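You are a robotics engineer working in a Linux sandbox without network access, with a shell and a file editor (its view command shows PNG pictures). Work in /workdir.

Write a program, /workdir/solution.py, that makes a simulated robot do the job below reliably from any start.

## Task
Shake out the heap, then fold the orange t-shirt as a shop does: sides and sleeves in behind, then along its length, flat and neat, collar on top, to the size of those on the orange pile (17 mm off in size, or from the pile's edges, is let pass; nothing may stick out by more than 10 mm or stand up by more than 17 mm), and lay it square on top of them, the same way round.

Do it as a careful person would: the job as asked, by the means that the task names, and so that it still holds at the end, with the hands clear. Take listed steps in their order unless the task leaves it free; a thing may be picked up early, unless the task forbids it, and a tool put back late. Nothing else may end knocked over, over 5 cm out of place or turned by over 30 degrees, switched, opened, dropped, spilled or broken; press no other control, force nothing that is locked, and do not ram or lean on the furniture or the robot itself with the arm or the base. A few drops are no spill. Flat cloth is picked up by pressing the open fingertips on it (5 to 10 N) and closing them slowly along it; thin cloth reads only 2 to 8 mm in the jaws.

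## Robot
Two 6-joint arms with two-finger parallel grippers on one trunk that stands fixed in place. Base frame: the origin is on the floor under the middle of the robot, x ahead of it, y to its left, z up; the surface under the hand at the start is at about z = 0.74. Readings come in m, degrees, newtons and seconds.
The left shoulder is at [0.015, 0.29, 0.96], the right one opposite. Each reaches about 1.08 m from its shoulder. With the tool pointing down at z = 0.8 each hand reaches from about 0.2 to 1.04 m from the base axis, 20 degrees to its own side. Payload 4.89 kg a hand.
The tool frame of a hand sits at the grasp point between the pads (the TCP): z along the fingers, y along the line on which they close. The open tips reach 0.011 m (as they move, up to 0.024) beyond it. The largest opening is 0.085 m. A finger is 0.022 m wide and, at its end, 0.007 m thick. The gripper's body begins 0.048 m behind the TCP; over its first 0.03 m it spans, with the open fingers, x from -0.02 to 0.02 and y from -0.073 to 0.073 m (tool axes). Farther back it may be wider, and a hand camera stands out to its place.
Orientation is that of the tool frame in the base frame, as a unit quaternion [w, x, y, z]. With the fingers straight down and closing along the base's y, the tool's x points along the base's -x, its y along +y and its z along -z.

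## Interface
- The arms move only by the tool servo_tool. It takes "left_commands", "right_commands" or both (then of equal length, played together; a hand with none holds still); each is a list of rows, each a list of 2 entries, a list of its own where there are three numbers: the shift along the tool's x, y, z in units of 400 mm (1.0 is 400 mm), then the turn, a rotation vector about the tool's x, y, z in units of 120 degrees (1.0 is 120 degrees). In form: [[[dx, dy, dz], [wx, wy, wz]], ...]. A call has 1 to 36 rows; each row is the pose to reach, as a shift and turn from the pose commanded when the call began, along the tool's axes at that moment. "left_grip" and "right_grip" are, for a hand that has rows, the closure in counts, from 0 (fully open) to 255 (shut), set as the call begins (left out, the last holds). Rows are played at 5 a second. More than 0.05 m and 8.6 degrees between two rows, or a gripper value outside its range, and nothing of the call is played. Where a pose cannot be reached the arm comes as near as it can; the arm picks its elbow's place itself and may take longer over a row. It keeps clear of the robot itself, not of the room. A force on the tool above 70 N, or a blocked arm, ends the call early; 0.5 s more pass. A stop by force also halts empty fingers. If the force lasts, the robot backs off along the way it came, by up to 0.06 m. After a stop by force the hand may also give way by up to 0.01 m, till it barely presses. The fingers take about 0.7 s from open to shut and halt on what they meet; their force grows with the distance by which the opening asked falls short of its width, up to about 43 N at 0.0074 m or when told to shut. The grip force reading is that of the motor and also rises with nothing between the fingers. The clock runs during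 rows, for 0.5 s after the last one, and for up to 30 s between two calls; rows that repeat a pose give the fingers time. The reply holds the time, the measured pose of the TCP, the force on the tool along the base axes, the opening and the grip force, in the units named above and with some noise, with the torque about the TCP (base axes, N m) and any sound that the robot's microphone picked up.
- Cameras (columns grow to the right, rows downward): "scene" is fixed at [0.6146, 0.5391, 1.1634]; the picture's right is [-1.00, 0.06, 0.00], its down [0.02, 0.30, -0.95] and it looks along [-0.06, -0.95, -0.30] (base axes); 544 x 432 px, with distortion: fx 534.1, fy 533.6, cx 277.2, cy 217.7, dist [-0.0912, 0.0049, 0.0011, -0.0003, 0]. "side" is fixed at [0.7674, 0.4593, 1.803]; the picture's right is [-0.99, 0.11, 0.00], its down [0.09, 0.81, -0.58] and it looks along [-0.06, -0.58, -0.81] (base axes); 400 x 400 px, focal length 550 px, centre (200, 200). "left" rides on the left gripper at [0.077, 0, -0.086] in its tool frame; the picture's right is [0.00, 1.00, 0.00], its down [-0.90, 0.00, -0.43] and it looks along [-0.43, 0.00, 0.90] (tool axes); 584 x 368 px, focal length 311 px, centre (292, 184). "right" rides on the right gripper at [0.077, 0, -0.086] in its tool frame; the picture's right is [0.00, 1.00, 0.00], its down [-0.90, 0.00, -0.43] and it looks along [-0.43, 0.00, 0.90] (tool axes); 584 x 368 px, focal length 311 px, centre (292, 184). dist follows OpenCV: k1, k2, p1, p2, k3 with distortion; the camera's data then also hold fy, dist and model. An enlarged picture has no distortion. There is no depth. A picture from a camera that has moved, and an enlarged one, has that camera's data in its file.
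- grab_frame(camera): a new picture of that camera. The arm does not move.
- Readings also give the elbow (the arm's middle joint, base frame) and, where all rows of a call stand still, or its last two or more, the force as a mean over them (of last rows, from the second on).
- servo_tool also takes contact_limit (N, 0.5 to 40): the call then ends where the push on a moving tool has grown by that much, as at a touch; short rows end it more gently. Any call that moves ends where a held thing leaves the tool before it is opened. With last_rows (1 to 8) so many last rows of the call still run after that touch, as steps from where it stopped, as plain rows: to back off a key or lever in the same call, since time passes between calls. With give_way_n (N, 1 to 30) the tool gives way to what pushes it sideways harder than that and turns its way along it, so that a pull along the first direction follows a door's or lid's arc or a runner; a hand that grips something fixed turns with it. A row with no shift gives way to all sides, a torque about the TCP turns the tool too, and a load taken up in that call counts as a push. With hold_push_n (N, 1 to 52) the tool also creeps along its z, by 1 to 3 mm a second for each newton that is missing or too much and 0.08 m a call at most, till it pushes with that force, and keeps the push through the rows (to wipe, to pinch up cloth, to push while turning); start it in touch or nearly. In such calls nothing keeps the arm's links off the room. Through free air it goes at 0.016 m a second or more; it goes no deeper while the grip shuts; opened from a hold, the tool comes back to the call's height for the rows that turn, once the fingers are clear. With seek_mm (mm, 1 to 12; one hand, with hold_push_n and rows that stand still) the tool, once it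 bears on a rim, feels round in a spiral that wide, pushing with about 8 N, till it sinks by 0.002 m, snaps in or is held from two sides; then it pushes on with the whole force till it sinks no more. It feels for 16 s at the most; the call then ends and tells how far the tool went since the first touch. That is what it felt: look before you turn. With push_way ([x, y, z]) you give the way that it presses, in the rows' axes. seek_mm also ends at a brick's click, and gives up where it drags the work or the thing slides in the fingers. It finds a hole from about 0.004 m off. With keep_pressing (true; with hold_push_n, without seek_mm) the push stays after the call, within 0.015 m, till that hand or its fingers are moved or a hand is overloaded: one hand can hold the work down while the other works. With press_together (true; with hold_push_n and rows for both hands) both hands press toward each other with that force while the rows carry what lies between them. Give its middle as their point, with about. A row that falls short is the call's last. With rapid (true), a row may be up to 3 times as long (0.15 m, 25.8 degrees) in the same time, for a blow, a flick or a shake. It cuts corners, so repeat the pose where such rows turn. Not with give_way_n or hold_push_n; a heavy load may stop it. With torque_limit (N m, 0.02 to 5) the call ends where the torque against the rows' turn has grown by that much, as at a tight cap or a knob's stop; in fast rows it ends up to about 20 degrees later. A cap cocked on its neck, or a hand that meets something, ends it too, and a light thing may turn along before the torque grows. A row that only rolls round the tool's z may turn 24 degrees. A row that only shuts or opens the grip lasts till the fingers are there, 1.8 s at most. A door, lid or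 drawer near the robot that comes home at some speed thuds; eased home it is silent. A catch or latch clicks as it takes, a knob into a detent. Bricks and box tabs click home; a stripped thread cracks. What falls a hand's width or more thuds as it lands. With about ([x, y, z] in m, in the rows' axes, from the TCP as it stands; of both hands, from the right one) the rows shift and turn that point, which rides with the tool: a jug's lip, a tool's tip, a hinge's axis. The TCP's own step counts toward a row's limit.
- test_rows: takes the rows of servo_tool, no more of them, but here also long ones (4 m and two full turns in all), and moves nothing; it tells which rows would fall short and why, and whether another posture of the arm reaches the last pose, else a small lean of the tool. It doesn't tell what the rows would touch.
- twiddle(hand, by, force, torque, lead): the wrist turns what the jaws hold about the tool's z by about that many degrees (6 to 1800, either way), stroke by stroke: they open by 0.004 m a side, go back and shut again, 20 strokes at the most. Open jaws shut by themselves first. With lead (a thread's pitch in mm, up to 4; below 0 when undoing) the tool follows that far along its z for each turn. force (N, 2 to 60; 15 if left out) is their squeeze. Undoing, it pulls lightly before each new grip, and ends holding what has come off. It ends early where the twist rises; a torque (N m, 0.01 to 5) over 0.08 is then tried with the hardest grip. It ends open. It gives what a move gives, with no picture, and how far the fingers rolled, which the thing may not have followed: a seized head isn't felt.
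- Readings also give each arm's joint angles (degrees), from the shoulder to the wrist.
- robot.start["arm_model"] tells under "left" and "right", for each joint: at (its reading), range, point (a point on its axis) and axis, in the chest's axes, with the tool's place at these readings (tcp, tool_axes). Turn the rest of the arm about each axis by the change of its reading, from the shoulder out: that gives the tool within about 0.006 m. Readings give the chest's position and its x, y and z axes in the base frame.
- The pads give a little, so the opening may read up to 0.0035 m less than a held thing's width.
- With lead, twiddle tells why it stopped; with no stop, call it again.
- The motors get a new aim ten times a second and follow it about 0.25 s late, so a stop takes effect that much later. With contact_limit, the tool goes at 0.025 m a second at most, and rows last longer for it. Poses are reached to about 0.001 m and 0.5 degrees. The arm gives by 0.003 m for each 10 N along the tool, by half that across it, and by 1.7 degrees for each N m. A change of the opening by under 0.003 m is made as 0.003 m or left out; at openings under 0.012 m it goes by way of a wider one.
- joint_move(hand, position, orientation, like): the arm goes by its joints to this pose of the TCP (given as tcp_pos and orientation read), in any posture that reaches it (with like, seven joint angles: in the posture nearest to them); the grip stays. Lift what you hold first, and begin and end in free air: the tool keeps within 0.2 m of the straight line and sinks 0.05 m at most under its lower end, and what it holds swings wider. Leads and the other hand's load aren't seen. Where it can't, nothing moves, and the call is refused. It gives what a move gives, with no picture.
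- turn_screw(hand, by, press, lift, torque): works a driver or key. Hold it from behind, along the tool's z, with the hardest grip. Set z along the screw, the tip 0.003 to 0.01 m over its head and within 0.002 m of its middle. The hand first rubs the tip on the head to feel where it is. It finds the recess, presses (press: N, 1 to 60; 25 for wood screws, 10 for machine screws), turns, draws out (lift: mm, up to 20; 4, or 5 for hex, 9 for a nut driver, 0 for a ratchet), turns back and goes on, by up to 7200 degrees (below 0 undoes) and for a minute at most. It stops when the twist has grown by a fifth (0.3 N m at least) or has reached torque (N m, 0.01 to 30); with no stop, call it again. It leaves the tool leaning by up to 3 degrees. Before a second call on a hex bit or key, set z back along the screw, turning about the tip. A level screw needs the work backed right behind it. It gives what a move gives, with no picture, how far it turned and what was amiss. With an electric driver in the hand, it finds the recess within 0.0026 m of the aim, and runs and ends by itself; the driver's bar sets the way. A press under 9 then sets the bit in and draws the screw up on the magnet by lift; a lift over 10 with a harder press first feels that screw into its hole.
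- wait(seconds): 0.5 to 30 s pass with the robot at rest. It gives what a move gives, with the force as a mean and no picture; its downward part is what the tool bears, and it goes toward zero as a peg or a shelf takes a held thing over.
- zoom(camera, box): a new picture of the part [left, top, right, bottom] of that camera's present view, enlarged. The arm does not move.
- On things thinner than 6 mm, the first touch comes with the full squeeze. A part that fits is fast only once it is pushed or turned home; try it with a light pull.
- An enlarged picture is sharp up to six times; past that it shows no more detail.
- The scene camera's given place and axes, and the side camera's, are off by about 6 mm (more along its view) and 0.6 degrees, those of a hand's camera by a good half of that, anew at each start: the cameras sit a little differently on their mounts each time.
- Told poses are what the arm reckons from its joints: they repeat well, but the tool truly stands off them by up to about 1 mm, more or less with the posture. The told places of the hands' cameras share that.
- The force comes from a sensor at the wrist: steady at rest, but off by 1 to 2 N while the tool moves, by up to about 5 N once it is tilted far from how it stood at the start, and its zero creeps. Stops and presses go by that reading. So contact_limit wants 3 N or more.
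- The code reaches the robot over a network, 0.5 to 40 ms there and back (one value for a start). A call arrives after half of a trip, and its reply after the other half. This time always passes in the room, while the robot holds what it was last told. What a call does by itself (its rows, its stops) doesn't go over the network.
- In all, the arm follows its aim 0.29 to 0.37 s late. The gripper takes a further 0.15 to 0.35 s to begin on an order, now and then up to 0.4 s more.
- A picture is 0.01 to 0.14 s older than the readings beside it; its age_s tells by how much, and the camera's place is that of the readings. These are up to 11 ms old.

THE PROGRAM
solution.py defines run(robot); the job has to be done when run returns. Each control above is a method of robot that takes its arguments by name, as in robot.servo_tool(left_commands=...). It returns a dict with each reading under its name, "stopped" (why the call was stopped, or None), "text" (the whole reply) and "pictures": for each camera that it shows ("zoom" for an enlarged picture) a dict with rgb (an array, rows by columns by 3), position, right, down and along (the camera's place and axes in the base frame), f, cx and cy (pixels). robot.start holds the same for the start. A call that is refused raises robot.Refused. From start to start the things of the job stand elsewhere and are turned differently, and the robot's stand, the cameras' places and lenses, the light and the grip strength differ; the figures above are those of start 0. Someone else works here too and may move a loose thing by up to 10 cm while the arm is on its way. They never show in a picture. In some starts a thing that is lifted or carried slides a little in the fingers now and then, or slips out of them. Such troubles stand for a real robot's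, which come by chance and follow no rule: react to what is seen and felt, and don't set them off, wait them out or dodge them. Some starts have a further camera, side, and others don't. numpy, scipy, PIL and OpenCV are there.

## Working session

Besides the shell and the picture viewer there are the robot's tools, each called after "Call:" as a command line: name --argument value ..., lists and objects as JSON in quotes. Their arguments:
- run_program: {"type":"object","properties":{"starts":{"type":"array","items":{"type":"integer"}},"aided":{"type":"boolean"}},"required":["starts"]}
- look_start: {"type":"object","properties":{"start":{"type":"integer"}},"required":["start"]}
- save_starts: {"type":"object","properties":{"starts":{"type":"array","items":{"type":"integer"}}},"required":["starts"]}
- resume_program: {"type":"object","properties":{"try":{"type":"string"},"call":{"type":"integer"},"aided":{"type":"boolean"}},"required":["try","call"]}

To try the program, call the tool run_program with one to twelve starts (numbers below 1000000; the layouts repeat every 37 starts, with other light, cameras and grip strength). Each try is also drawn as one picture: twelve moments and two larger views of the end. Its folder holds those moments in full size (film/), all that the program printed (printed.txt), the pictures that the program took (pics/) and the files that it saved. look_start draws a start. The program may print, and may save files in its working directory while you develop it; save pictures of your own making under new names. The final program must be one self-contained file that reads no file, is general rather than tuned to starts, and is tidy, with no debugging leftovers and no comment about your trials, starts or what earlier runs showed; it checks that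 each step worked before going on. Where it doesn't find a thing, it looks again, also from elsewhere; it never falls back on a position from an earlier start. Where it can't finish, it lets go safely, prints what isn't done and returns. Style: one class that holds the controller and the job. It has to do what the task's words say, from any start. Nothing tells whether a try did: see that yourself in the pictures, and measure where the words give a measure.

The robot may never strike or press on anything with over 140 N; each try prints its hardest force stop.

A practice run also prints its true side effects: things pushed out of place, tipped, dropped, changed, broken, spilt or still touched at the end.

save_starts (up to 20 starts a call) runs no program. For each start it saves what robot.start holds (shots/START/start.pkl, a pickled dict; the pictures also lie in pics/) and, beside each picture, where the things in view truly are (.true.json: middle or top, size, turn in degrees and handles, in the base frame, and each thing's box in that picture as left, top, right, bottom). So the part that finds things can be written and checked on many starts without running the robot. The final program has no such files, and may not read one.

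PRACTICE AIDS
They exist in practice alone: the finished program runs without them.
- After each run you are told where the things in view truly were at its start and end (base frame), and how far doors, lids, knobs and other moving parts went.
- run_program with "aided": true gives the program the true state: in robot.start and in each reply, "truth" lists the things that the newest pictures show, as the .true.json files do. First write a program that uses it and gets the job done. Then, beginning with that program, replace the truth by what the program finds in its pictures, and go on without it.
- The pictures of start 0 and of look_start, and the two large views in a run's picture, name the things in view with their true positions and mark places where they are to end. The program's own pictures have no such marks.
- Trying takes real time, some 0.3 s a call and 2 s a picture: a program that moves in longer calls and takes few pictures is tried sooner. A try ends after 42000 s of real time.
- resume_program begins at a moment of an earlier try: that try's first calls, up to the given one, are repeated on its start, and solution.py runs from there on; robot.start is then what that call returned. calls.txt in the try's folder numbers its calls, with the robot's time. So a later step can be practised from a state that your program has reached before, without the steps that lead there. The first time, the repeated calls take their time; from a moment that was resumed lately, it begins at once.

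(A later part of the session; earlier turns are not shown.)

View /tmp/m_scene0.png

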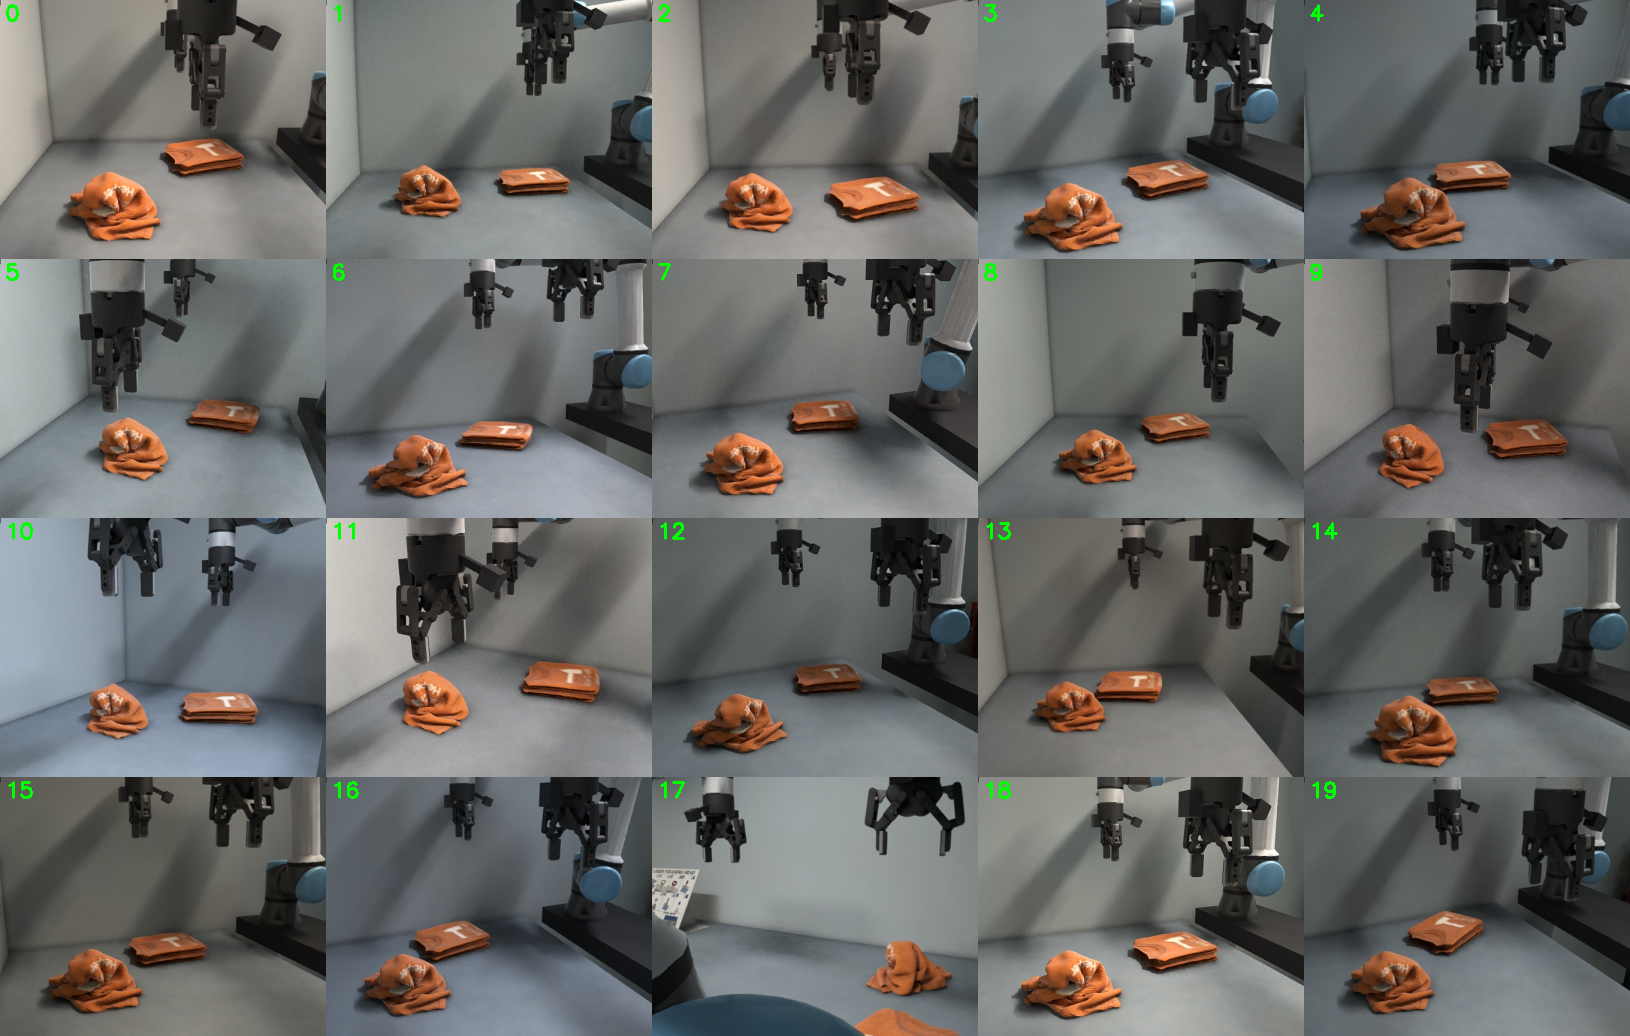

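View /tmp/m_side0.png

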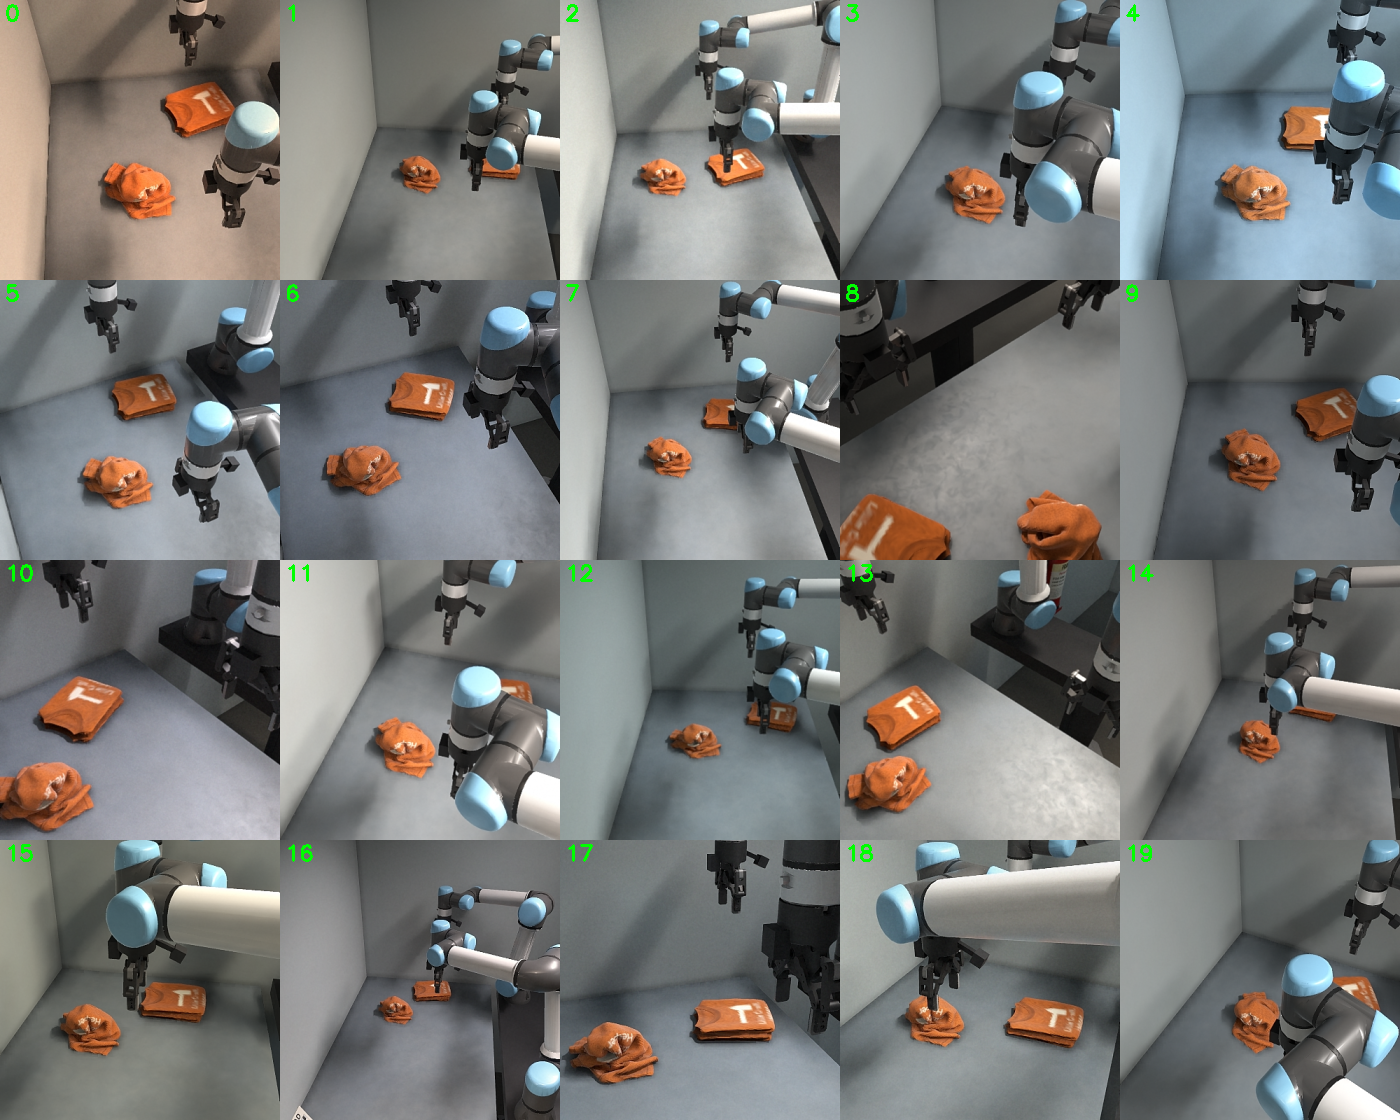

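View /tmp/m_side1.png

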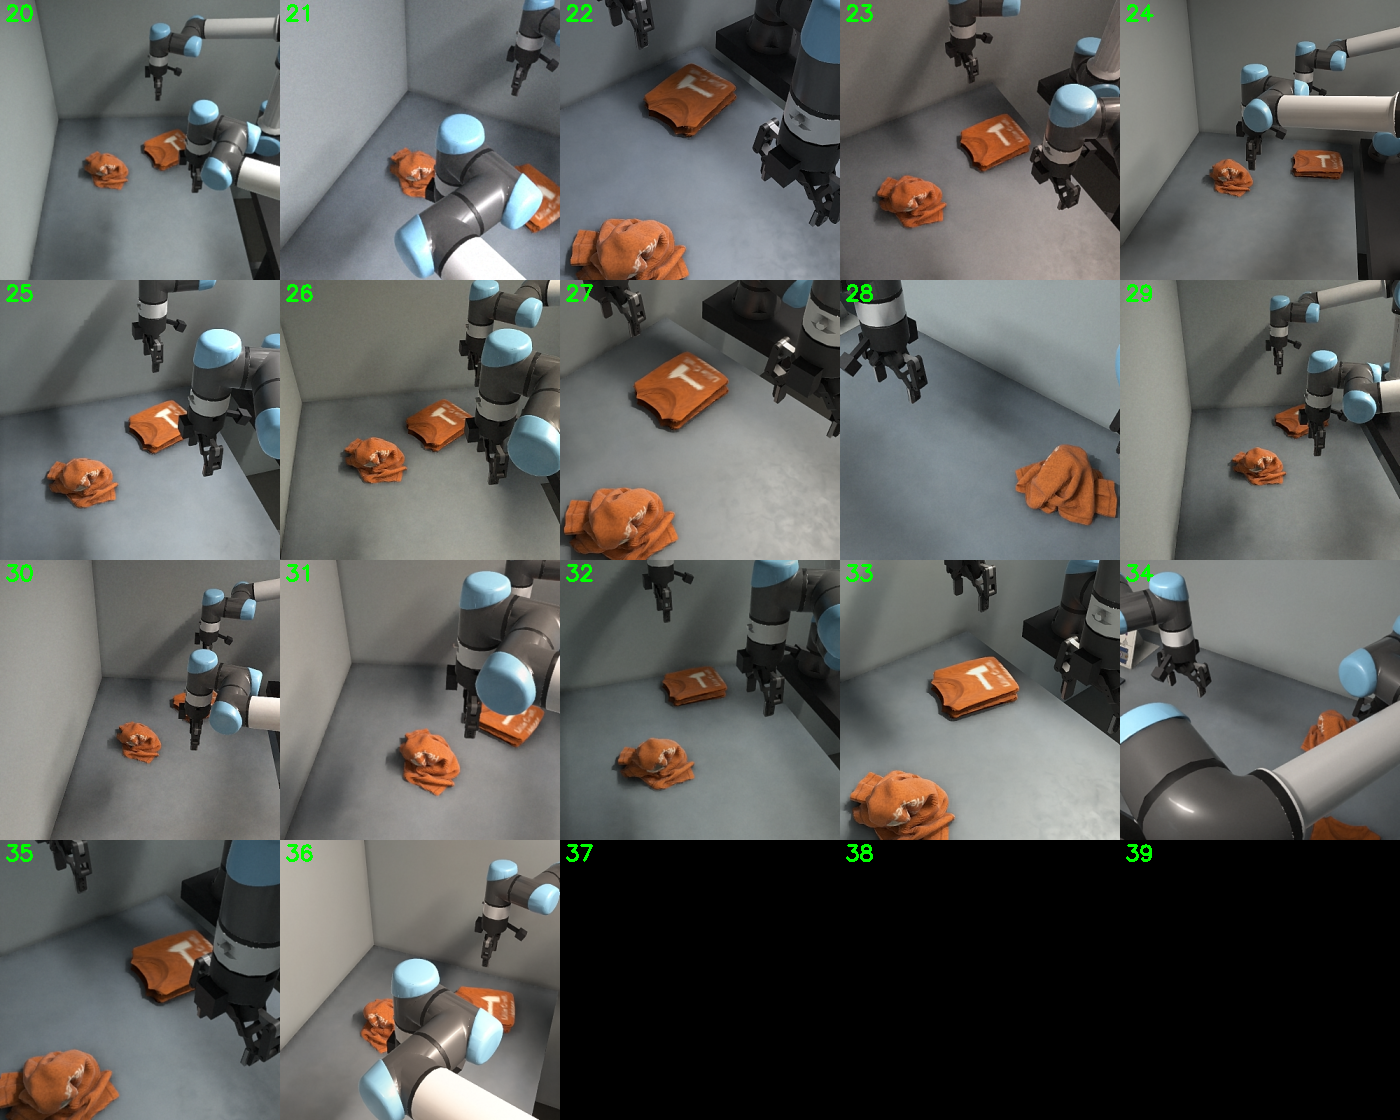

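```bash
mkdir -p /workdir/dev && cd /workdir && cat > dev/base.py <<'E'
import time, pickle
import numpy as np, cv2
from scipy.spatial.transform import Rotation as Rot, Slerp

DOWN = np.diag([-1.0, 1.0, -1.0])
def ori(yaw=0.0, pitch=0.0, roll=0.0):
    """pitch>0: fingers lean forward (+x); roll>0: fingers lean to +y (before yaw)."""
    return Rot.from_euler('z', yaw, degrees=True).as_matrix() @ Rot.from_euler('x', roll, degrees=True).as_matrix() @ Rot.from_euler('y', -pitch, degrees=True).as_matrix() @ DOWN

class Base:
    def __init__(s, robot):
        s.r = robot; s.last = robot.start; s.n = 0; s.log = []; s.t0 = time.time()
    def pose(s, h):
        q = s.last[h + '_orientation']
        return np.array(s.last[h + '_tcp_pos'], float), Rot.from_quat([q[1], q[2], q[3], q[0]]).as_matrix()
    def note(s, r, tag):
        s.last = r
        o = ' '.join('%s %s o%.4f F%s' % (h[0], np.round(r[h + '_tcp_pos'], 4).tolist(), r[h + '_opening'], r[h + '_ft_force']) for h in ('left', 'right'))
        print('[%s] t=%.1f real=%.0f %s stop=%s' % (tag, r['time_s'], time.time() - s.t0, o, r['stopped']), flush=True)
        return r
    def rows(s, h, poses):
        p0, R0 = s.pose(h)
        return [[(R0.T @ (np.asarray(p) - p0) / 0.4).tolist(), (Rot.from_matrix(R0.T @ R).as_rotvec(degrees=True) / 120).tolist()] for p, R in poses]
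    def play(s, paths, grip=None, tag='play', **kw):
        n = max(len(v) for v in paths.values())
        paths = {h: list(v) + [v[-1]] * (n - len(v)) for h, v in paths.items()}
        for i in range(0, n, 36):
            a = {h + '_commands': s.rows(h, v[i:i + 36]) for h, v in paths.items()}
            if grip and i == 0:
                a.update({h + '_grip': int(g) for h, g in grip.items()})
            r = s.note(s.r.servo_tool(**a, **kw), tag)
            if r['stopped']: break
        return r
    def line(s, start, ways, step=0.04, turn=7.5):
        """ways: list of {hand:(p,R)}; returns synchronous paths"""
        cur = dict(start); out = {h: [] for h in cur}
        for w in ways:
            w = {h: (np.asarray(w[h][0], float), cur[h][1] if w[h][1] is None else w[h][1]) if h in w else cur[h] for h in cur}
            n = 1
            for h in cur:
                n = max(n, int(np.ceil(np.linalg.norm(w[h][0] - cur[h][0]) / step)), int(np.ceil(np.degrees(Rot.from_matrix(cur[h][1].T @ w[h][1]).magnitude()) / turn)))
            for h in cur:
                rv = Rot.from_matrix(cur[h][1].T @ w[h][1]).as_rotvec()
                for k in range(1, n + 1):
                    out[h].append((cur[h][0] + (w[h][0] - cur[h][0]) * k / n, cur[h][1] @ Rot.from_rotvec(rv * k / n).as_matrix()))
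            cur = w
        return out
    def go(s, *ways, step=0.04, turn=7.5, grip=None, hold=0, tag='go', **kw):
        hs = sorted({h for w in ways for h in w})
        P = s.line({h: s.pose(h) for h in hs}, ways, step, turn)
        for h in P: P[h] += [P[h][-1]] * hold
        return s.play(P, grip, tag, **kw)
    def grip(s, n=1, tag='grip', kw=None, **g):
        return s.play({h: [s.pose(h)] * n for h in g}, g, tag, **(kw or {}))
    def snap(s, cam, name=None, box=None):
        r = s.r.grab_frame(camera=cam) if box is None else s.r.zoom(camera=cam, box=box)
        p = r['pictures'][cam if box is None else 'zoom']
        s.n += 1
        name = '%02d_%s_%s' % (s.n, name or '', cam)
        cv2.imwrite(name + '.png', p['rgb'][:, :, ::-1])
        pickle.dump({'pic': p, 'truth': r.get('truth'), 'state': {k: v for k, v in s.last.items() if k not in ('pictures',)}}, open(name + '.pkl', 'wb'))
        print('snap', name, 'real=%.0f' % (time.time() - s.t0), [t for t in (r.get('truth') or []) if isinstance(t, dict) and t.get('name') == 'orange t-shirt'], flush=True)
        return p
E
cat > dev/e1.py <<'E'
def run(robot):
    s = Base(robot)
    print(robot.start.get('truth'))
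    print([m for m in dir(robot) if not m.startswith('_')])
    r = s.go({'left': ([0.45, 0.35, 1.30], ori(0, -25)), 'right': ([0.45, -0.3, 1.30], ori(0, -25))})
    print(r['text']); print(r.keys(), list(r['pictures'].keys()))
    s.snap('left', 'survey'); s.snap('right', 'survey')
    r = s.go({'left': ([0.5, 0.5, 1.25], ori(60, 10))})
    s.snap('left', 'survey')
    s.go({'left': ([0.45, 0.35, 1.30], ori(0, -25)), 'right': ([0.47, -0.39, 1.0], ori(0, -25))})
    s.snap('right', 'pile')
    s.go({'right': ([0.712, -0.095, 0.95], ori())})
    r = s.go({'right': ([0.712, -0.095, 0.80], ori())}, step=0.02)
    s.snap('scene', 'in')
    r = s.grip(right=255)
    print(r['text'])
    s.go({'right': ([0.712, -0.095, 1.0], ori())}, {'right': ([0.65, 0.0, 1.35], ori())}, hold=2)
    s.snap('scene', 'lift'); s.snap('side', 'lift')
    r = robot.wait(seconds=2); s.note(r, 'wait'); print(r['text'])
    s.snap('scene', 'lift')
E
cat dev/base.py dev/e1.py > solution.py
```

```text
(no output)
```

Call:
run_program --starts '[0]' --aided true

```text
start 0: the program ran to its end; ended at 22 s after 16 calls; force stops 0; side effects: shop tee is still touched; picture: runs/004_start0/film.png
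truly, at the start (base frame, m): orange t-shirt middle [0.712, -0.095, 0.772], its own corners (two of the hem, then the upper outer ends) [[0.634, -0.112, 0.741], [0.704, -0.092, 0.741], [0.775, -0.185, 0.741], [0.646, -0.027, 0.741]], the middle of its top edge [0.798, -0.105, 0.745], 20% lying open; folded orange t-shirt middle [0.467, -0.394, 0.771], turned -74.0 degrees; folded orange t-shirt middle [0.476, -0.382, 0.75], turned -77.0 degrees
truly, at the end (base frame, m): orange t-shirt middle [0.66, -0.024, 1.194], its own corners (two of the hem, then the upper outer ends) [[0.598, -0.069, 1.129], [0.637, -0.026, 1.169], [0.738, -0.071, 1.128], [0.585, -0.007, 1.032]], the middle of its top edge [0.749, -0.02, 1.157], 13% lying open
ning: 0.0108
right_finger_force: 42.9
right_joint angles: [15.8, 43.8, 0.0, 81.2, 125.4, 89.8, 15.6]
right_elbow: [0.3411, -0.333, 1.267]
right joints allow a turn about the tool's z of: [160.0, -190.0]
chest position: [0.0002, 0.0002, 0.9599]
chest axes: [[1.0, 0.0, 0.0], [0.0, 1.0, 0.0], [0.0, 0.0, 1.0]]
[go] t=19.2 real=228 l [0.4509, 0.3493, 1.2996] o0.0852 F[0.0, -0.1, 0.8] r [0.665, -0.0232, 1.2614] o0.0108 F[-0.4, -0.1, -0.3] stop=None
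snap 06_lift_scene real=230 [{'name': 'orange t-shirt', 'centre': [0.66, -0.025, 1.194], 'corners': [[0.564, -0.018, 1.049], [0.556, -0.054, 1.118], [0.749, -0.079, 1.133], [0.751, 0.002, 1.193]], 'top_z': 1.293, 'own_corners': [[0.6, -0.071, 1.129], [0.636, -0.027, 1.169], [0.738, -0.07, 1.128], [0.584, -0.012, 1.032]], 'lies_open': 0.13, 'neck': [0.75, -0.018, 1.158]}]
snap 07_lift_side real=233 [{'name': 'orange t-shirt', 'centre': [0.66, -0.024, 1.194], 'corners': [[0.569, -0.009, 1.035], [0.557, -0.054, 1.118], [0.749, -0.078, 1.132], [0.751, 0.002, 1.194]], 'top_z': 1.293, 'own_corners': [[0.599, -0.07, 1.129], [0.636, -0.026, 1.169], [0.739, -0.069, 1.127], [0.584, -0.009, 1.032]], 'lies_open': 0.12, 'neck': [0.749, -0.017, 1.158]}]
[wait] t=21.8 real=309 l [0.4507, 0.3493, 1.2997] o0.0852 F[0.0, -0.3, 0.6] r [0.6652, -0.0234, 1.2611] o0.0108 F[-0.3, 0.1, -0.3] stop=None
time_s: 21.8
left_tcp_pos: [0.4507, 0.3493, 1.2997]
left_orientation: [-0.217, -0.001, 0.976, 0.0]
left_ft_force: [0.0, -0.3, 0.6]
left_mean force: [0.02, -0.23, 0.58]
left_torque: [0.07, -0.01, -0.02]
left_opening: 0.0852
left_finger_force: 0.1
left_joint angles: [-7.5, 5.4, 0.0, 57.6, 38.0, 93.1, -6.7]
left_elbow: [0.101, 0.4181, 1.3831]
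right_tcp_pos: [0.6652, -0.0234, 1.2611]
right_orientation: [0.002, 0.003, 1.0, 0.0]
right_ft_force: [-0.3, 0.1, -0.3]
right_mean force: [-0.38, 0.17, -0.22]
right_torque: [0.01, -0.03, 0.01]
right_opening: 0.0108
right_finger_force: 43.2
right_joint angles: [22.6, 47.7, 0.0, 1.4, 49.3, 90.0, 22.9]
right_elbow: [0.3473, -0.2931, 1.2459]
chest position: [0.0002, 0.0002, 0.9599]
chest axes: [[1.0, 0.0, 0.0], [0.0, 1.0, 0.0], [0.0, 0.0, 1.0]]
snap 08_lift_scene real=311 [{'name': 'orange t-shirt', 'centre': [0.66, -0.024, 1.194], 'corners': [[0.57, -0.007, 1.035], [0.558, -0.053, 1.117], [0.749, -0.081, 1.133], [0.751, 0.001, 1.192]], 'top_z': 1.293, 'own_corners': [[0.598, -0.069, 1.129], [0.637, -0.026, 1.169], [0.738, -0.071, 1.128], [0.585, -0.007, 1.032]], 'lies_open': 0.13, 'neck': [0.749, -0.02, 1.157]}]
```

```bash
cd /workdir; ls -R runs/004_start0; cat runs/004_start0/printed.txt | cut -c1-400; cat runs/004_start0/calls.txt | cut -c1-200
```

```text
runs/004_start0:
01_survey_left.pkl
01_survey_left.png
02_survey_right.pkl
02_survey_right.png
03_survey_left.pkl
03_survey_left.png
04_pile_right.pkl
04_pile_right.png
05_in_scene.pkl
05_in_scene.png
06_lift_scene.pkl
06_lift_scene.png
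07_lift_side.pkl
07_lift_side.png
08_lift_scene.pkl
08_lift_scene.png
calls.txt
film
film.png
pics
printed.txt
solution.py

runs/004_start0/film:
00_0s.png
01_6s.png
02_6s.png
03_11s.png
04_13s.png
05_13s.png
06_19s.png
07_19s.png
08_19s.png
09_22s.png
10_22s.png
11_22s.png

runs/004_start0/pics:
000_left.json
000_left.png
000_right.json
000_right.png
000_scene.json
000_scene.png
000_side.json
000_side.png
002_left.json
002_left.png
003_right.json
003_right.png
006_left.json
006_left.png
008_right.json
008_right.png
012_scene.json
012_scene.png
016_scene.json
016_scene.png
017_side.json
017_side.png
019_scene.json
019_scene.png
[{'name': 'orange t-shirt', 'centre': [0.712, -0.095, 0.772], 'corners': [[0.604, -0.06, 0.744], [0.777, -0.204, 0.748], [0.816, -0.123, 0.742], [0.626, -0.008, 0.743]], 'top_z': 0.851, 'own_corners': [[0.634, -0.112, 0.741], [0.704, -0.092, 0.741], [0.775, -0.185, 0.741], [0.646, -0.027, 0.741]], 'lies_open': 0.2, 'neck': [0.798, -0.105, 0.745]}, {'name': 'folded orange t-shirt', 'centre': [0.467
['Refused', 'start']
[go] t=2.7 real=7 l [0.4499, 0.3497, 1.2999] o0.0852 F[-0.5, -0.6, 0.5] r [0.4502, -0.2997, 1.2996] o0.0852 F[-1.5, 0.1, 0.6] stop=None
time_s: 2.7
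left_tcp_pos: [0.4499, 0.3497, 1.2999]
left_orientation: [-0.215, 0.002, 0.977, 0.0]
left_ft_force: [-0.5, -0.6, 0.5]
left_torque: [0.1, -0.08, -0.05]
left_opening: 0.0852
left_finger_force: 0.0
left_joint angles: [-7.5, 5.1, 0.0, 57.9, 38.4, 93.2, -7.0]
left_elbow: [0.098, 0.4179, 1.383]
right_tcp_pos: [0.4502, -0.2997, 1.2996]
right_orientation: [-0.215, 0.002, 0.977, 0.001]
right_ft_force: [-1.5, 0.1, 0.6]
right_torque: [-0.01, -0.2, 0.02]
right_opening: 0.0852
right_finger_force: 0.1
right_joint angles: [-1.7, 6.6, 0.0, 56.2, 38.0, 90.5, -1.4]
right_elbow: [0.1089, -0.4139, 1.3819]
left joints allow a turn about the tool's z of: [160.0, -180.0]
right joints allow a turn about the tool's z of: [170.0, -170.0]
chest position: [0.0003, 0.0002, 0.9599]
chest axes: [[1.0, 0.0, -0.0002], [0.0, 1.0, 0.0], [0.0002, 0.0, 1.0]]
dict_keys(['stopped', 'text', 'time_s', 'left_tcp_pos', 'left_orientation', 'left_ft_force', 'left_torque', 'left_opening', 'left_finger_force', 'left_joint angles', 'left_elbow', 'right_tcp_pos', 'right_orientation', 'right_ft_force', 'right_torque', 'right_opening', 'right_finger_force', 'right_joint angles', 'right_elbow', "left joints allow a turn about the tool's z of", "right joints allow a 
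snap 01_survey_left real=8 [{'name': 'orange t-shirt', 'centre': [0.712, -0.095, 0.772], 'corners': [[0.604, -0.06, 0.744], [0.777, -0.204, 0.748], [0.816, -0.123, 0.742], [0.626, -0.008, 0.743]], 'top_z': 0.851, 'own_corners': [[0.634, -0.112, 0.741], [0.704, -0.092, 0.741], [0.775, -0.185, 0.741], [0.646, -0.027, 0.741]], 'lies_open': 0.2, 'neck': [0.798, -0.105, 0.745]}]
snap 02_survey_right real=8 [{'name': 'orange t-shirt', 'centre': [0.712, -0.095, 0.772], 'corners': [[0.604, -0.06, 0.744], [0.777, -0.204, 0.748], [0.816, -0.123, 0.742], [0.626, -0.008, 0.743]], 'top_z': 0.851, 'own_corners': [[0.634, -0.112, 0.741], [0.704, -0.092, 0.741], [0.775, -0.185, 0.741], [0.646, -0.027, 0.741]], 'lies_open': 0.2, 'neck': [0.798, -0.105, 0.745]}]
[go] t=5.5 real=16 l [0.4992, 0.5008, 1.2507] o0.0852 F[-0.6, 0.6, 0.1] r [0.4497, -0.2999, 1.2997] o0.0852 F[-1.7, -0.1, 0.4] stop=None
snap 03_survey_left real=17 [{'name': 'orange t-shirt', 'centre': [0.712, -0.095, 0.772], 'corners': [[0.604, -0.06, 0.744], [0.777, -0.204, 0.748], [0.816, -0.123, 0.742], [0.626, -0.008, 0.743]], 'top_z': 0.851, 'own_corners': [[0.634, -0.112, 0.741], [0.704, -0.092, 0.741], [0.775, -0.185, 0.741], [0.646, -0.027, 0.741]], 'lies_open': 0.2, 'neck': [0.798, -0.105, 0.745]}]
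[go] t=8.3 real=25 l [0.4506, 0.3488, 1.2998] o0.0852 F[0.1, -0.4, 0.1] r [0.4704, -0.3908, 1.0006] o0.0852 F[-1.5, 0.0, 1.6] stop=None
snap 04_pile_right real=26 [{'name': 'orange t-shirt', 'centre': [0.712, -0.095, 0.772], 'corners': [[0.604, -0.06, 0.744], [0.777, -0.204, 0.748], [0.816, -0.123, 0.742], [0.626, -0.008, 0.743]], 'top_z': 0.851, 'own_corners': [[0.634, -0.112, 0.741], [0.704, -0.092, 0.741], [0.775, -0.185, 0.741], [0.646, -0.027, 0.741]], 'lies_open': 0.2, 'neck': [0.798, -0.105, 0.745]}]
[go] t=11.0 real=34 l [0.4505, 0.3492, 1.2998] o0.0852 F[-0.1, -0.2, 0.8] r [0.7102, -0.0935, 0.948] o0.0852 F[-0.8, -0.3, 0.3] stop=None
[go] t=13.3 real=54 l [0.4507, 0.349, 1.2998] o0.0852 F[0.1, 0.2, 0.3] r [0.7133, -0.0945, 0.8007] o0.0852 F[-0.4, 0.0, 1.0] stop=None
snap 05_in_scene real=56 [{'name': 'orange t-shirt', 'centre': [0.711, -0.092, 0.768], 'corners': [[0.604, -0.06, 0.744], [0.777, -0.204, 0.749], [0.816, -0.123, 0.742], [0.626, -0.008, 0.743]], 'top_z': 0.83, 'own_corners': [[0.634, -0.112, 0.741], [0.704, -0.092, 0.741], [0.775, -0.185, 0.741], [0.646, -0.027, 0.741]], 'lies_open': 0.2, 'neck': [0.798, -0.105, 0.745]}]
[grip] t=15.9 real=126 l [0.4506, 0.349, 1.2998] o0.0852 F[0.0, -0.1, 0.8] r [0.7133, -0.0948, 0.8008] o0.0108 F[-0.3, 0.6, 1.1] stop=None
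time_s: 15.9
left_tcp_pos: [0.4506, 0.349, 1.2998]
left_orientation: [-0.217, -0.001, 0.976, 0.0]
left_ft_force: [0.0, -0.1, 0.8]
left_mean force: [-0.07, -0.06, 0.54]
left_torque: [0.05, -0.03, 0.0]
left_opening: 0.0852
left_finger_force: 0.1
left_joint angles: [-7.5, 5.4, 0.0, 57.6, 38.0, 93.1, -6.7]
left_elbow: [0.101, 0.4181, 1.3831]
right_tcp_pos: [0.7133, -0.0948, 0.8008]
right_orientation: [0.003, -0.002, 1.0, 0.003]
right_ft_force: [-0.3, 0.6, 1.1]
right_mean force: [-0.45, 0.44, 0.86]
right_torque: [-0.07, -0.04, 0.02]
right_opening: 0.0108
right_finger_force: 42.9
right_joint angles: [15.8, 43.8, 0.0, 81.2, 125.4, 89.8, 15.6]
right_elbow: [0.3411, -0.333, 1.267]
right joints allow a turn about the tool's z of: [160.0, -190.0]
chest position: [0.0002, 0.0002, 0.9599]
chest axes: [[1.0, 0.0, 0.0], [0.0, 1.0, 0.0], [0.0, 0.0, 1.0]]
[go] t=19.2 real=228 l [0.4509, 0.3493, 1.2996] o0.0852 F[0.0, -0.1, 0.8] r [0.665, -0.0232, 1.2614] o0.0108 F[-0.4, -0.1, -0.3] stop=None
snap 06_lift_scene real=230 [{'name': 'orange t-shirt', 'centre': [0.66, -0.025, 1.194], 'corners': [[0.564, -0.018, 1.049], [0.556, -0.054, 1.118], [0.749, -0.079, 1.133], [0.751, 0.002, 1.193]], 'top_z': 1.293, 'own_corners': [[0.6, -0.071, 1.129], [0.636, -0.027, 1.169], [0.738, -0.07, 1.128], [0.584, -0.012, 1.032]], 'lies_open': 0.13, 'neck': [0.75, -0.018, 1.158]}]
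snap 07_lift_side real=233 [{'name': 'orange t-shirt', 'centre': [0.66, -0.024, 1.194], 'corners': [[0.569, -0.009, 1.035], [0.557, -0.054, 1.118], [0.749, -0.078, 1.132], [0.751, 0.002, 1.194]], 'top_z': 1.293, 'own_corners': [[0.599, -0.07, 1.129], [0.636, -0.026, 1.169], [0.739, -0.069, 1.127], [0.584, -0.009, 1.032]], 'lies_open': 0.12, 'neck': [0.749, -0.017, 1.158]}]
[wait] t=21.8 real=309 l [0.4507, 0.3493, 1.2997] o0.0852 F[0.0, -0.3, 0.6] r [0.6652, -0.0234, 1.2611] o0.0108 F[-0.3, 0.1, -0.3] stop=None
time_s: 21.8
left_tcp_pos: [0.4507, 0.3493, 1.2997]
left_orientation: [-0.217, -0.001, 0.976, 0.0]
left_ft_force: [0.0, -0.3, 0.6]
left_mean force: [0.02, -0.23, 0.58]
left_torque: [0.07, -0.01, -0.02]
left_opening: 0.0852
left_finger_force: 0.1
left_joint angles: [-7.5, 5.4, 0.0, 57.6, 38.0, 93.1, -6.7]
left_elbow: [0.101, 0.4181, 1.3831]
right_tcp_pos: [0.6652, -0.0234, 1.2611]
right_orientation: [0.002, 0.003, 1.0, 0.0]
right_ft_force: [-0.3, 0.1, -0.3]
right_mean force: [-0.38, 0.17, -0.22]
right_torque: [0.01, -0.03, 0.01]
right_opening: 0.0108
right_finger_force: 43.2
right_joint angles: [22.6, 47.7, 0.0, 1.4, 49.3, 90.0, 22.9]
right_elbow: [0.3473, -0.2931, 1.2459]
chest position: [0.0002, 0.0002, 0.9599]
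chest axes: [[1.0, 0.0, 0.0], [0.0, 1.0, 0.0], [0.0, 0.0, 1.0]]
snap 08_lift_scene real=311 [{'name': 'orange t-shirt', 'centre': [0.66, -0.024, 1.194], 'corners': [[0.57, -0.007, 1.035], [0.558, -0.053, 1.117], [0.749, -0.081, 1.133], [0.751, 0.001, 1.192]], 'top_z': 1.293, 'own_corners': [[0.598, -0.069, 1.129], [0.637, -0.026, 1.169], [0.738, -0.071, 1.128], [0.585, -0.007, 1.032]], 'lies_open': 0.13, 'neck': [0.749, -0.02, 1.157]}]
1 2.7 s servo_tool
2 2.8 s grab_frame
3 2.8 s grab_frame
4 5.5 s servo_tool
5 5.6 s grab_frame
6 8.3 s servo_tool
7 8.3 s grab_frame
8 11.0 s servo_tool
9 13.3 s servo_tool
10 13.4 s grab_frame
11 15.9 s servo_tool
12 19.2 s servo_tool
13 19.2 s grab_frame
14 19.3 s grab_frame
15 21.8 s wait
16 21.9 s grab_frame
```

View /workdir/runs/004_start0/film.png

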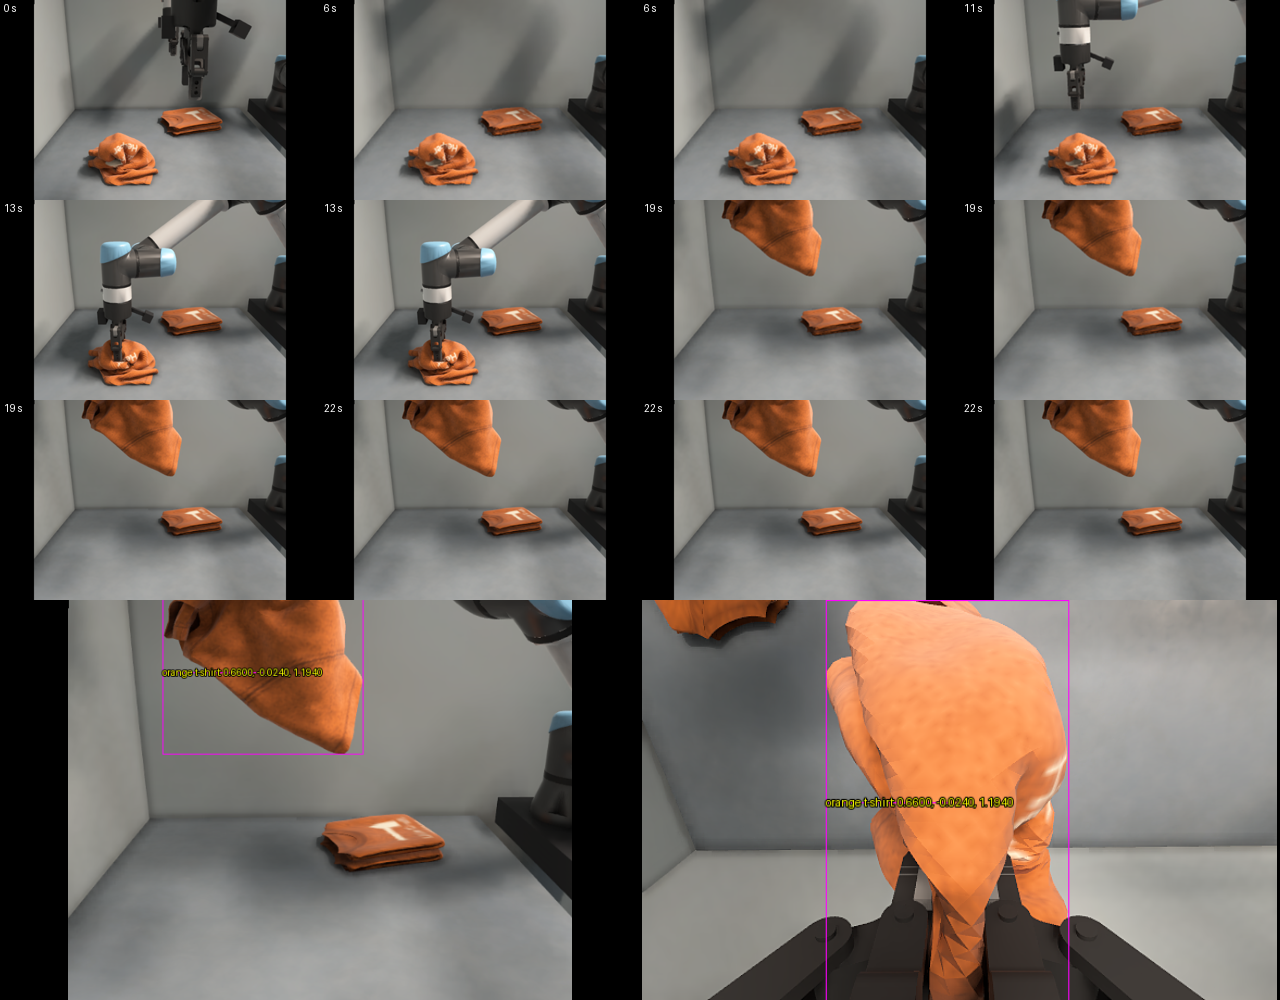

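```bash
cd /workdir/runs/004_start0; python3 -c "
import cv2,numpy as np
a=[cv2.imread(f) for f in ['01_survey_left.png','02_survey_right.png','03_survey_left.png','04_pile_right.png']]
cv2.imwrite('/tmp/a.png',cv2.resize(np.vstack([np.hstack([a[1],a[0]]),np.hstack(a[2:])]),None,fx=1.3,fy=1.3,interpolation=cv2.INTER_CUBIC))
a=[cv2.imread(f) for f in ['05_in_scene.png','06_lift_scene.png','07_lift_side.png']]
a[2]=cv2.resize(a[2],(432,432))
cv2.imwrite('/tmp/b.png',np.hstack(a))
"; ls -la film; python3 -c "
import cv2; print(cv2.imread('film/03_11s.png').shape)"
```

```text
total 1912
drwxr-xr-x 2 agent agent   4096 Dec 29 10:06 .
drwxr-xr-x 4 agent agent   4096 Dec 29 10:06 ..
-rw-r--r-- 1 agent agent 172917 Jan  1  1970 00_0s.png
-rw-r--r-- 1 agent agent 149126 Jan  1  1970 01_6s.png
-rw-r--r-- 1 agent agent 149126 Jan  1  1970 02_6s.png
-rw-r--r-- 1 agent agent 157637 Jan  1  1970 03_11s.png
-rw-r--r-- 1 agent agent 173524 Jan  1  1970 04_13s.png
-rw-r--r-- 1 agent agent 173524 Jan  1  1970 05_13s.png
-rw-r--r-- 1 agent agent 148008 Jan  1  1970 06_19s.png
-rw-r--r-- 1 agent agent 148008 Jan  1  1970 07_19s.png
-rw-r--r-- 1 agent agent 162308 Jan  1  1970 08_19s.png
-rw-r--r-- 1 agent agent 162439 Jan  1  1970 09_22s.png
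-rw-r--r-- 1 agent agent 162439 Jan  1  1970 10_22s.png
-rw-r--r-- 1 agent agent 162435 Jan  1  1970 11_22s.png
(400, 640, 3)
```

View /tmp/a.png

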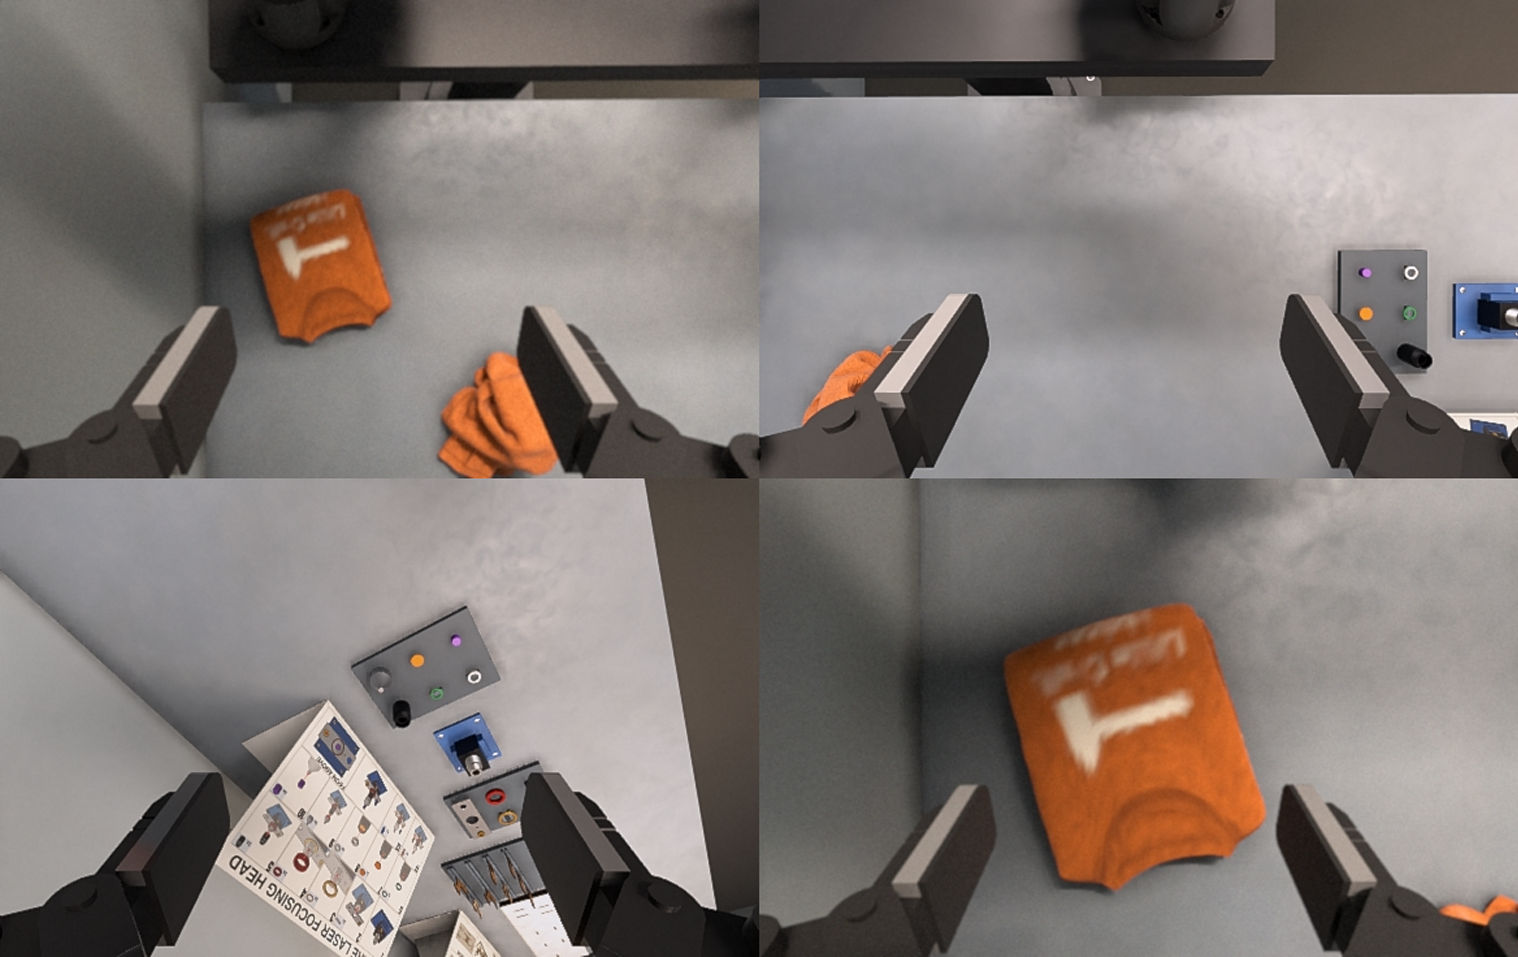

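View /tmp/b.png

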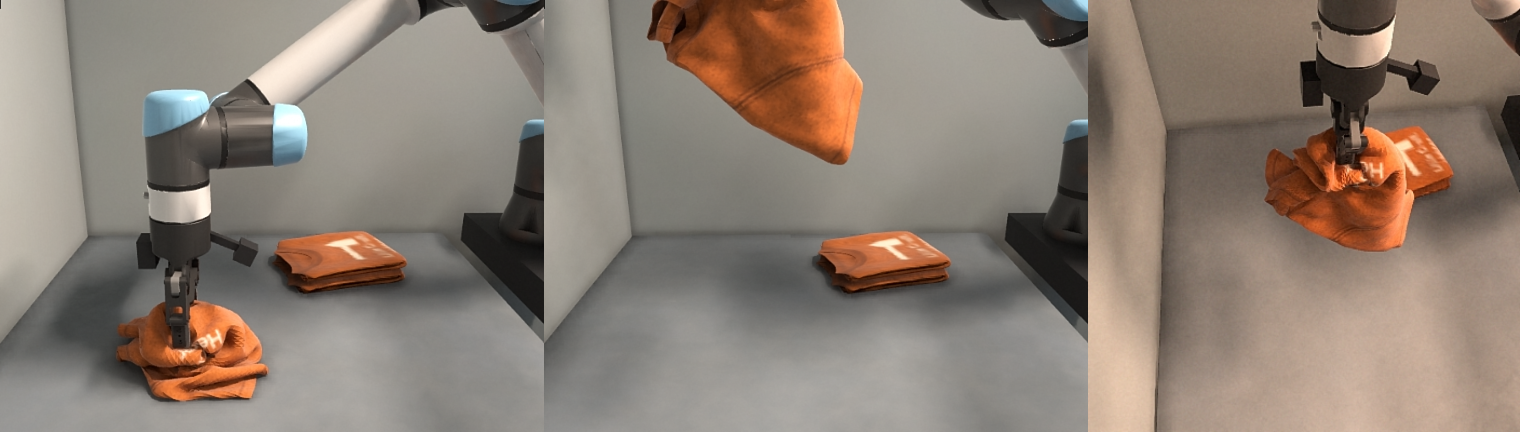

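```bash
cd /workdir; cat > /tmp/c.py <<'E'
import json, numpy as np
ref=None
for i in range(37):
    t=json.load(open(f'shots/{i}/pics/000_scene.true.json'))['things'][0]
    P=np.array(t['own_corners']+[t['neck']])[:,:2]-np.array(t['centre'][:2])
    z=P[:,0]+1j*P[:,1]
    if ref is None: ref=z
    a=np.angle((z*ref.conj()).sum())
    print(i, round(np.degrees(a),1), round(np.abs(z-ref*np.exp(1j*a)).max(),4), end=' | ')
E
python3 /tmp/c.py
cat > dev/e2.py <<'E'
def campose(c, yaw=0, pitch=-14):
    R = ori(yaw, pitch)
    return np.array(c) - R @ np.array([0.077, 0, -0.086]), R
def run(robot):
    import os
    s = Base(robot)
    print('WALL', time.time(), os.getcwd(), os.cpu_count())
    r = s.go({'left': campose([0.45, 0.3, 1.35]), 'right': campose([0.5, -0.3, 1.36], 0, -18)}, hold=1)
    s.snap('right', 'survey'); s.snap('left', 'survey')
    T = robot.start['truth']
    h = [t for t in T if t['name'] == 'orange t-shirt'][0]['centre']
    p = [t for t in T if t['name'] != 'orange t-shirt'][0]['centre']
    s.go({'right': campose([p[0], p[1], 1.2])}, hold=1)
    s.snap('right', 'pile'); s.snap('right', 'pilez', [142, 0, 442, 225])
    s.go({'right': campose([h[0] - 0.05, h[1], 1.2], 0, -8)}, hold=1)
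    s.snap('right', 'heap'); s.snap('right', 'heapz', [172, 20, 412, 220])
    print('WALL', time.time())
E
cat dev/base.py dev/e2.py > solution.py
```

```text
0 0.0 0.0 | 1 -20.0 0.0016 | 2 -14.3 0.0014 | 3 -6.2 0.0011 | 4 -1.6 0.0009 | 5 -10.6 0.0016 | 6 13.8 0.0015 | 7 -19.3 0.0007 | 8 12.4 0.0014 | 9 -23.2 0.0015 | 10 -3.1 0.0012 | 11 -1.4 0.0015 | 12 14.6 0.0015 | 13 -2.2 0.0016 | 14 -28.8 0.0008 | 15 -3.0 0.0011 | 16 -7.8 0.0012 | 17 -0.9 0.001 | 18 3.0 0.0013 | 19 -18.6 0.0015 | 20 -11.3 0.0015 | 21 14.6 0.0015 | 22 -6.6 0.0011 | 23 -16.0 0.0013 | 24 -10.8 0.0014 | 25 2.1 0.0013 | 26 -5.2 0.001 | 27 -12.8 0.0013 | 28 -29.2 0.0011 | 29 -0.4 0.0011 | 30 -15.1 0.0013 | 31 -26.0 0.0012 | 32 6.2 0.0007 | 33 -26.3 0.0008 | 34 2.7 0.0013 | 35 10.0 0.0007 | 36 -24.6 0.0015 | 
```

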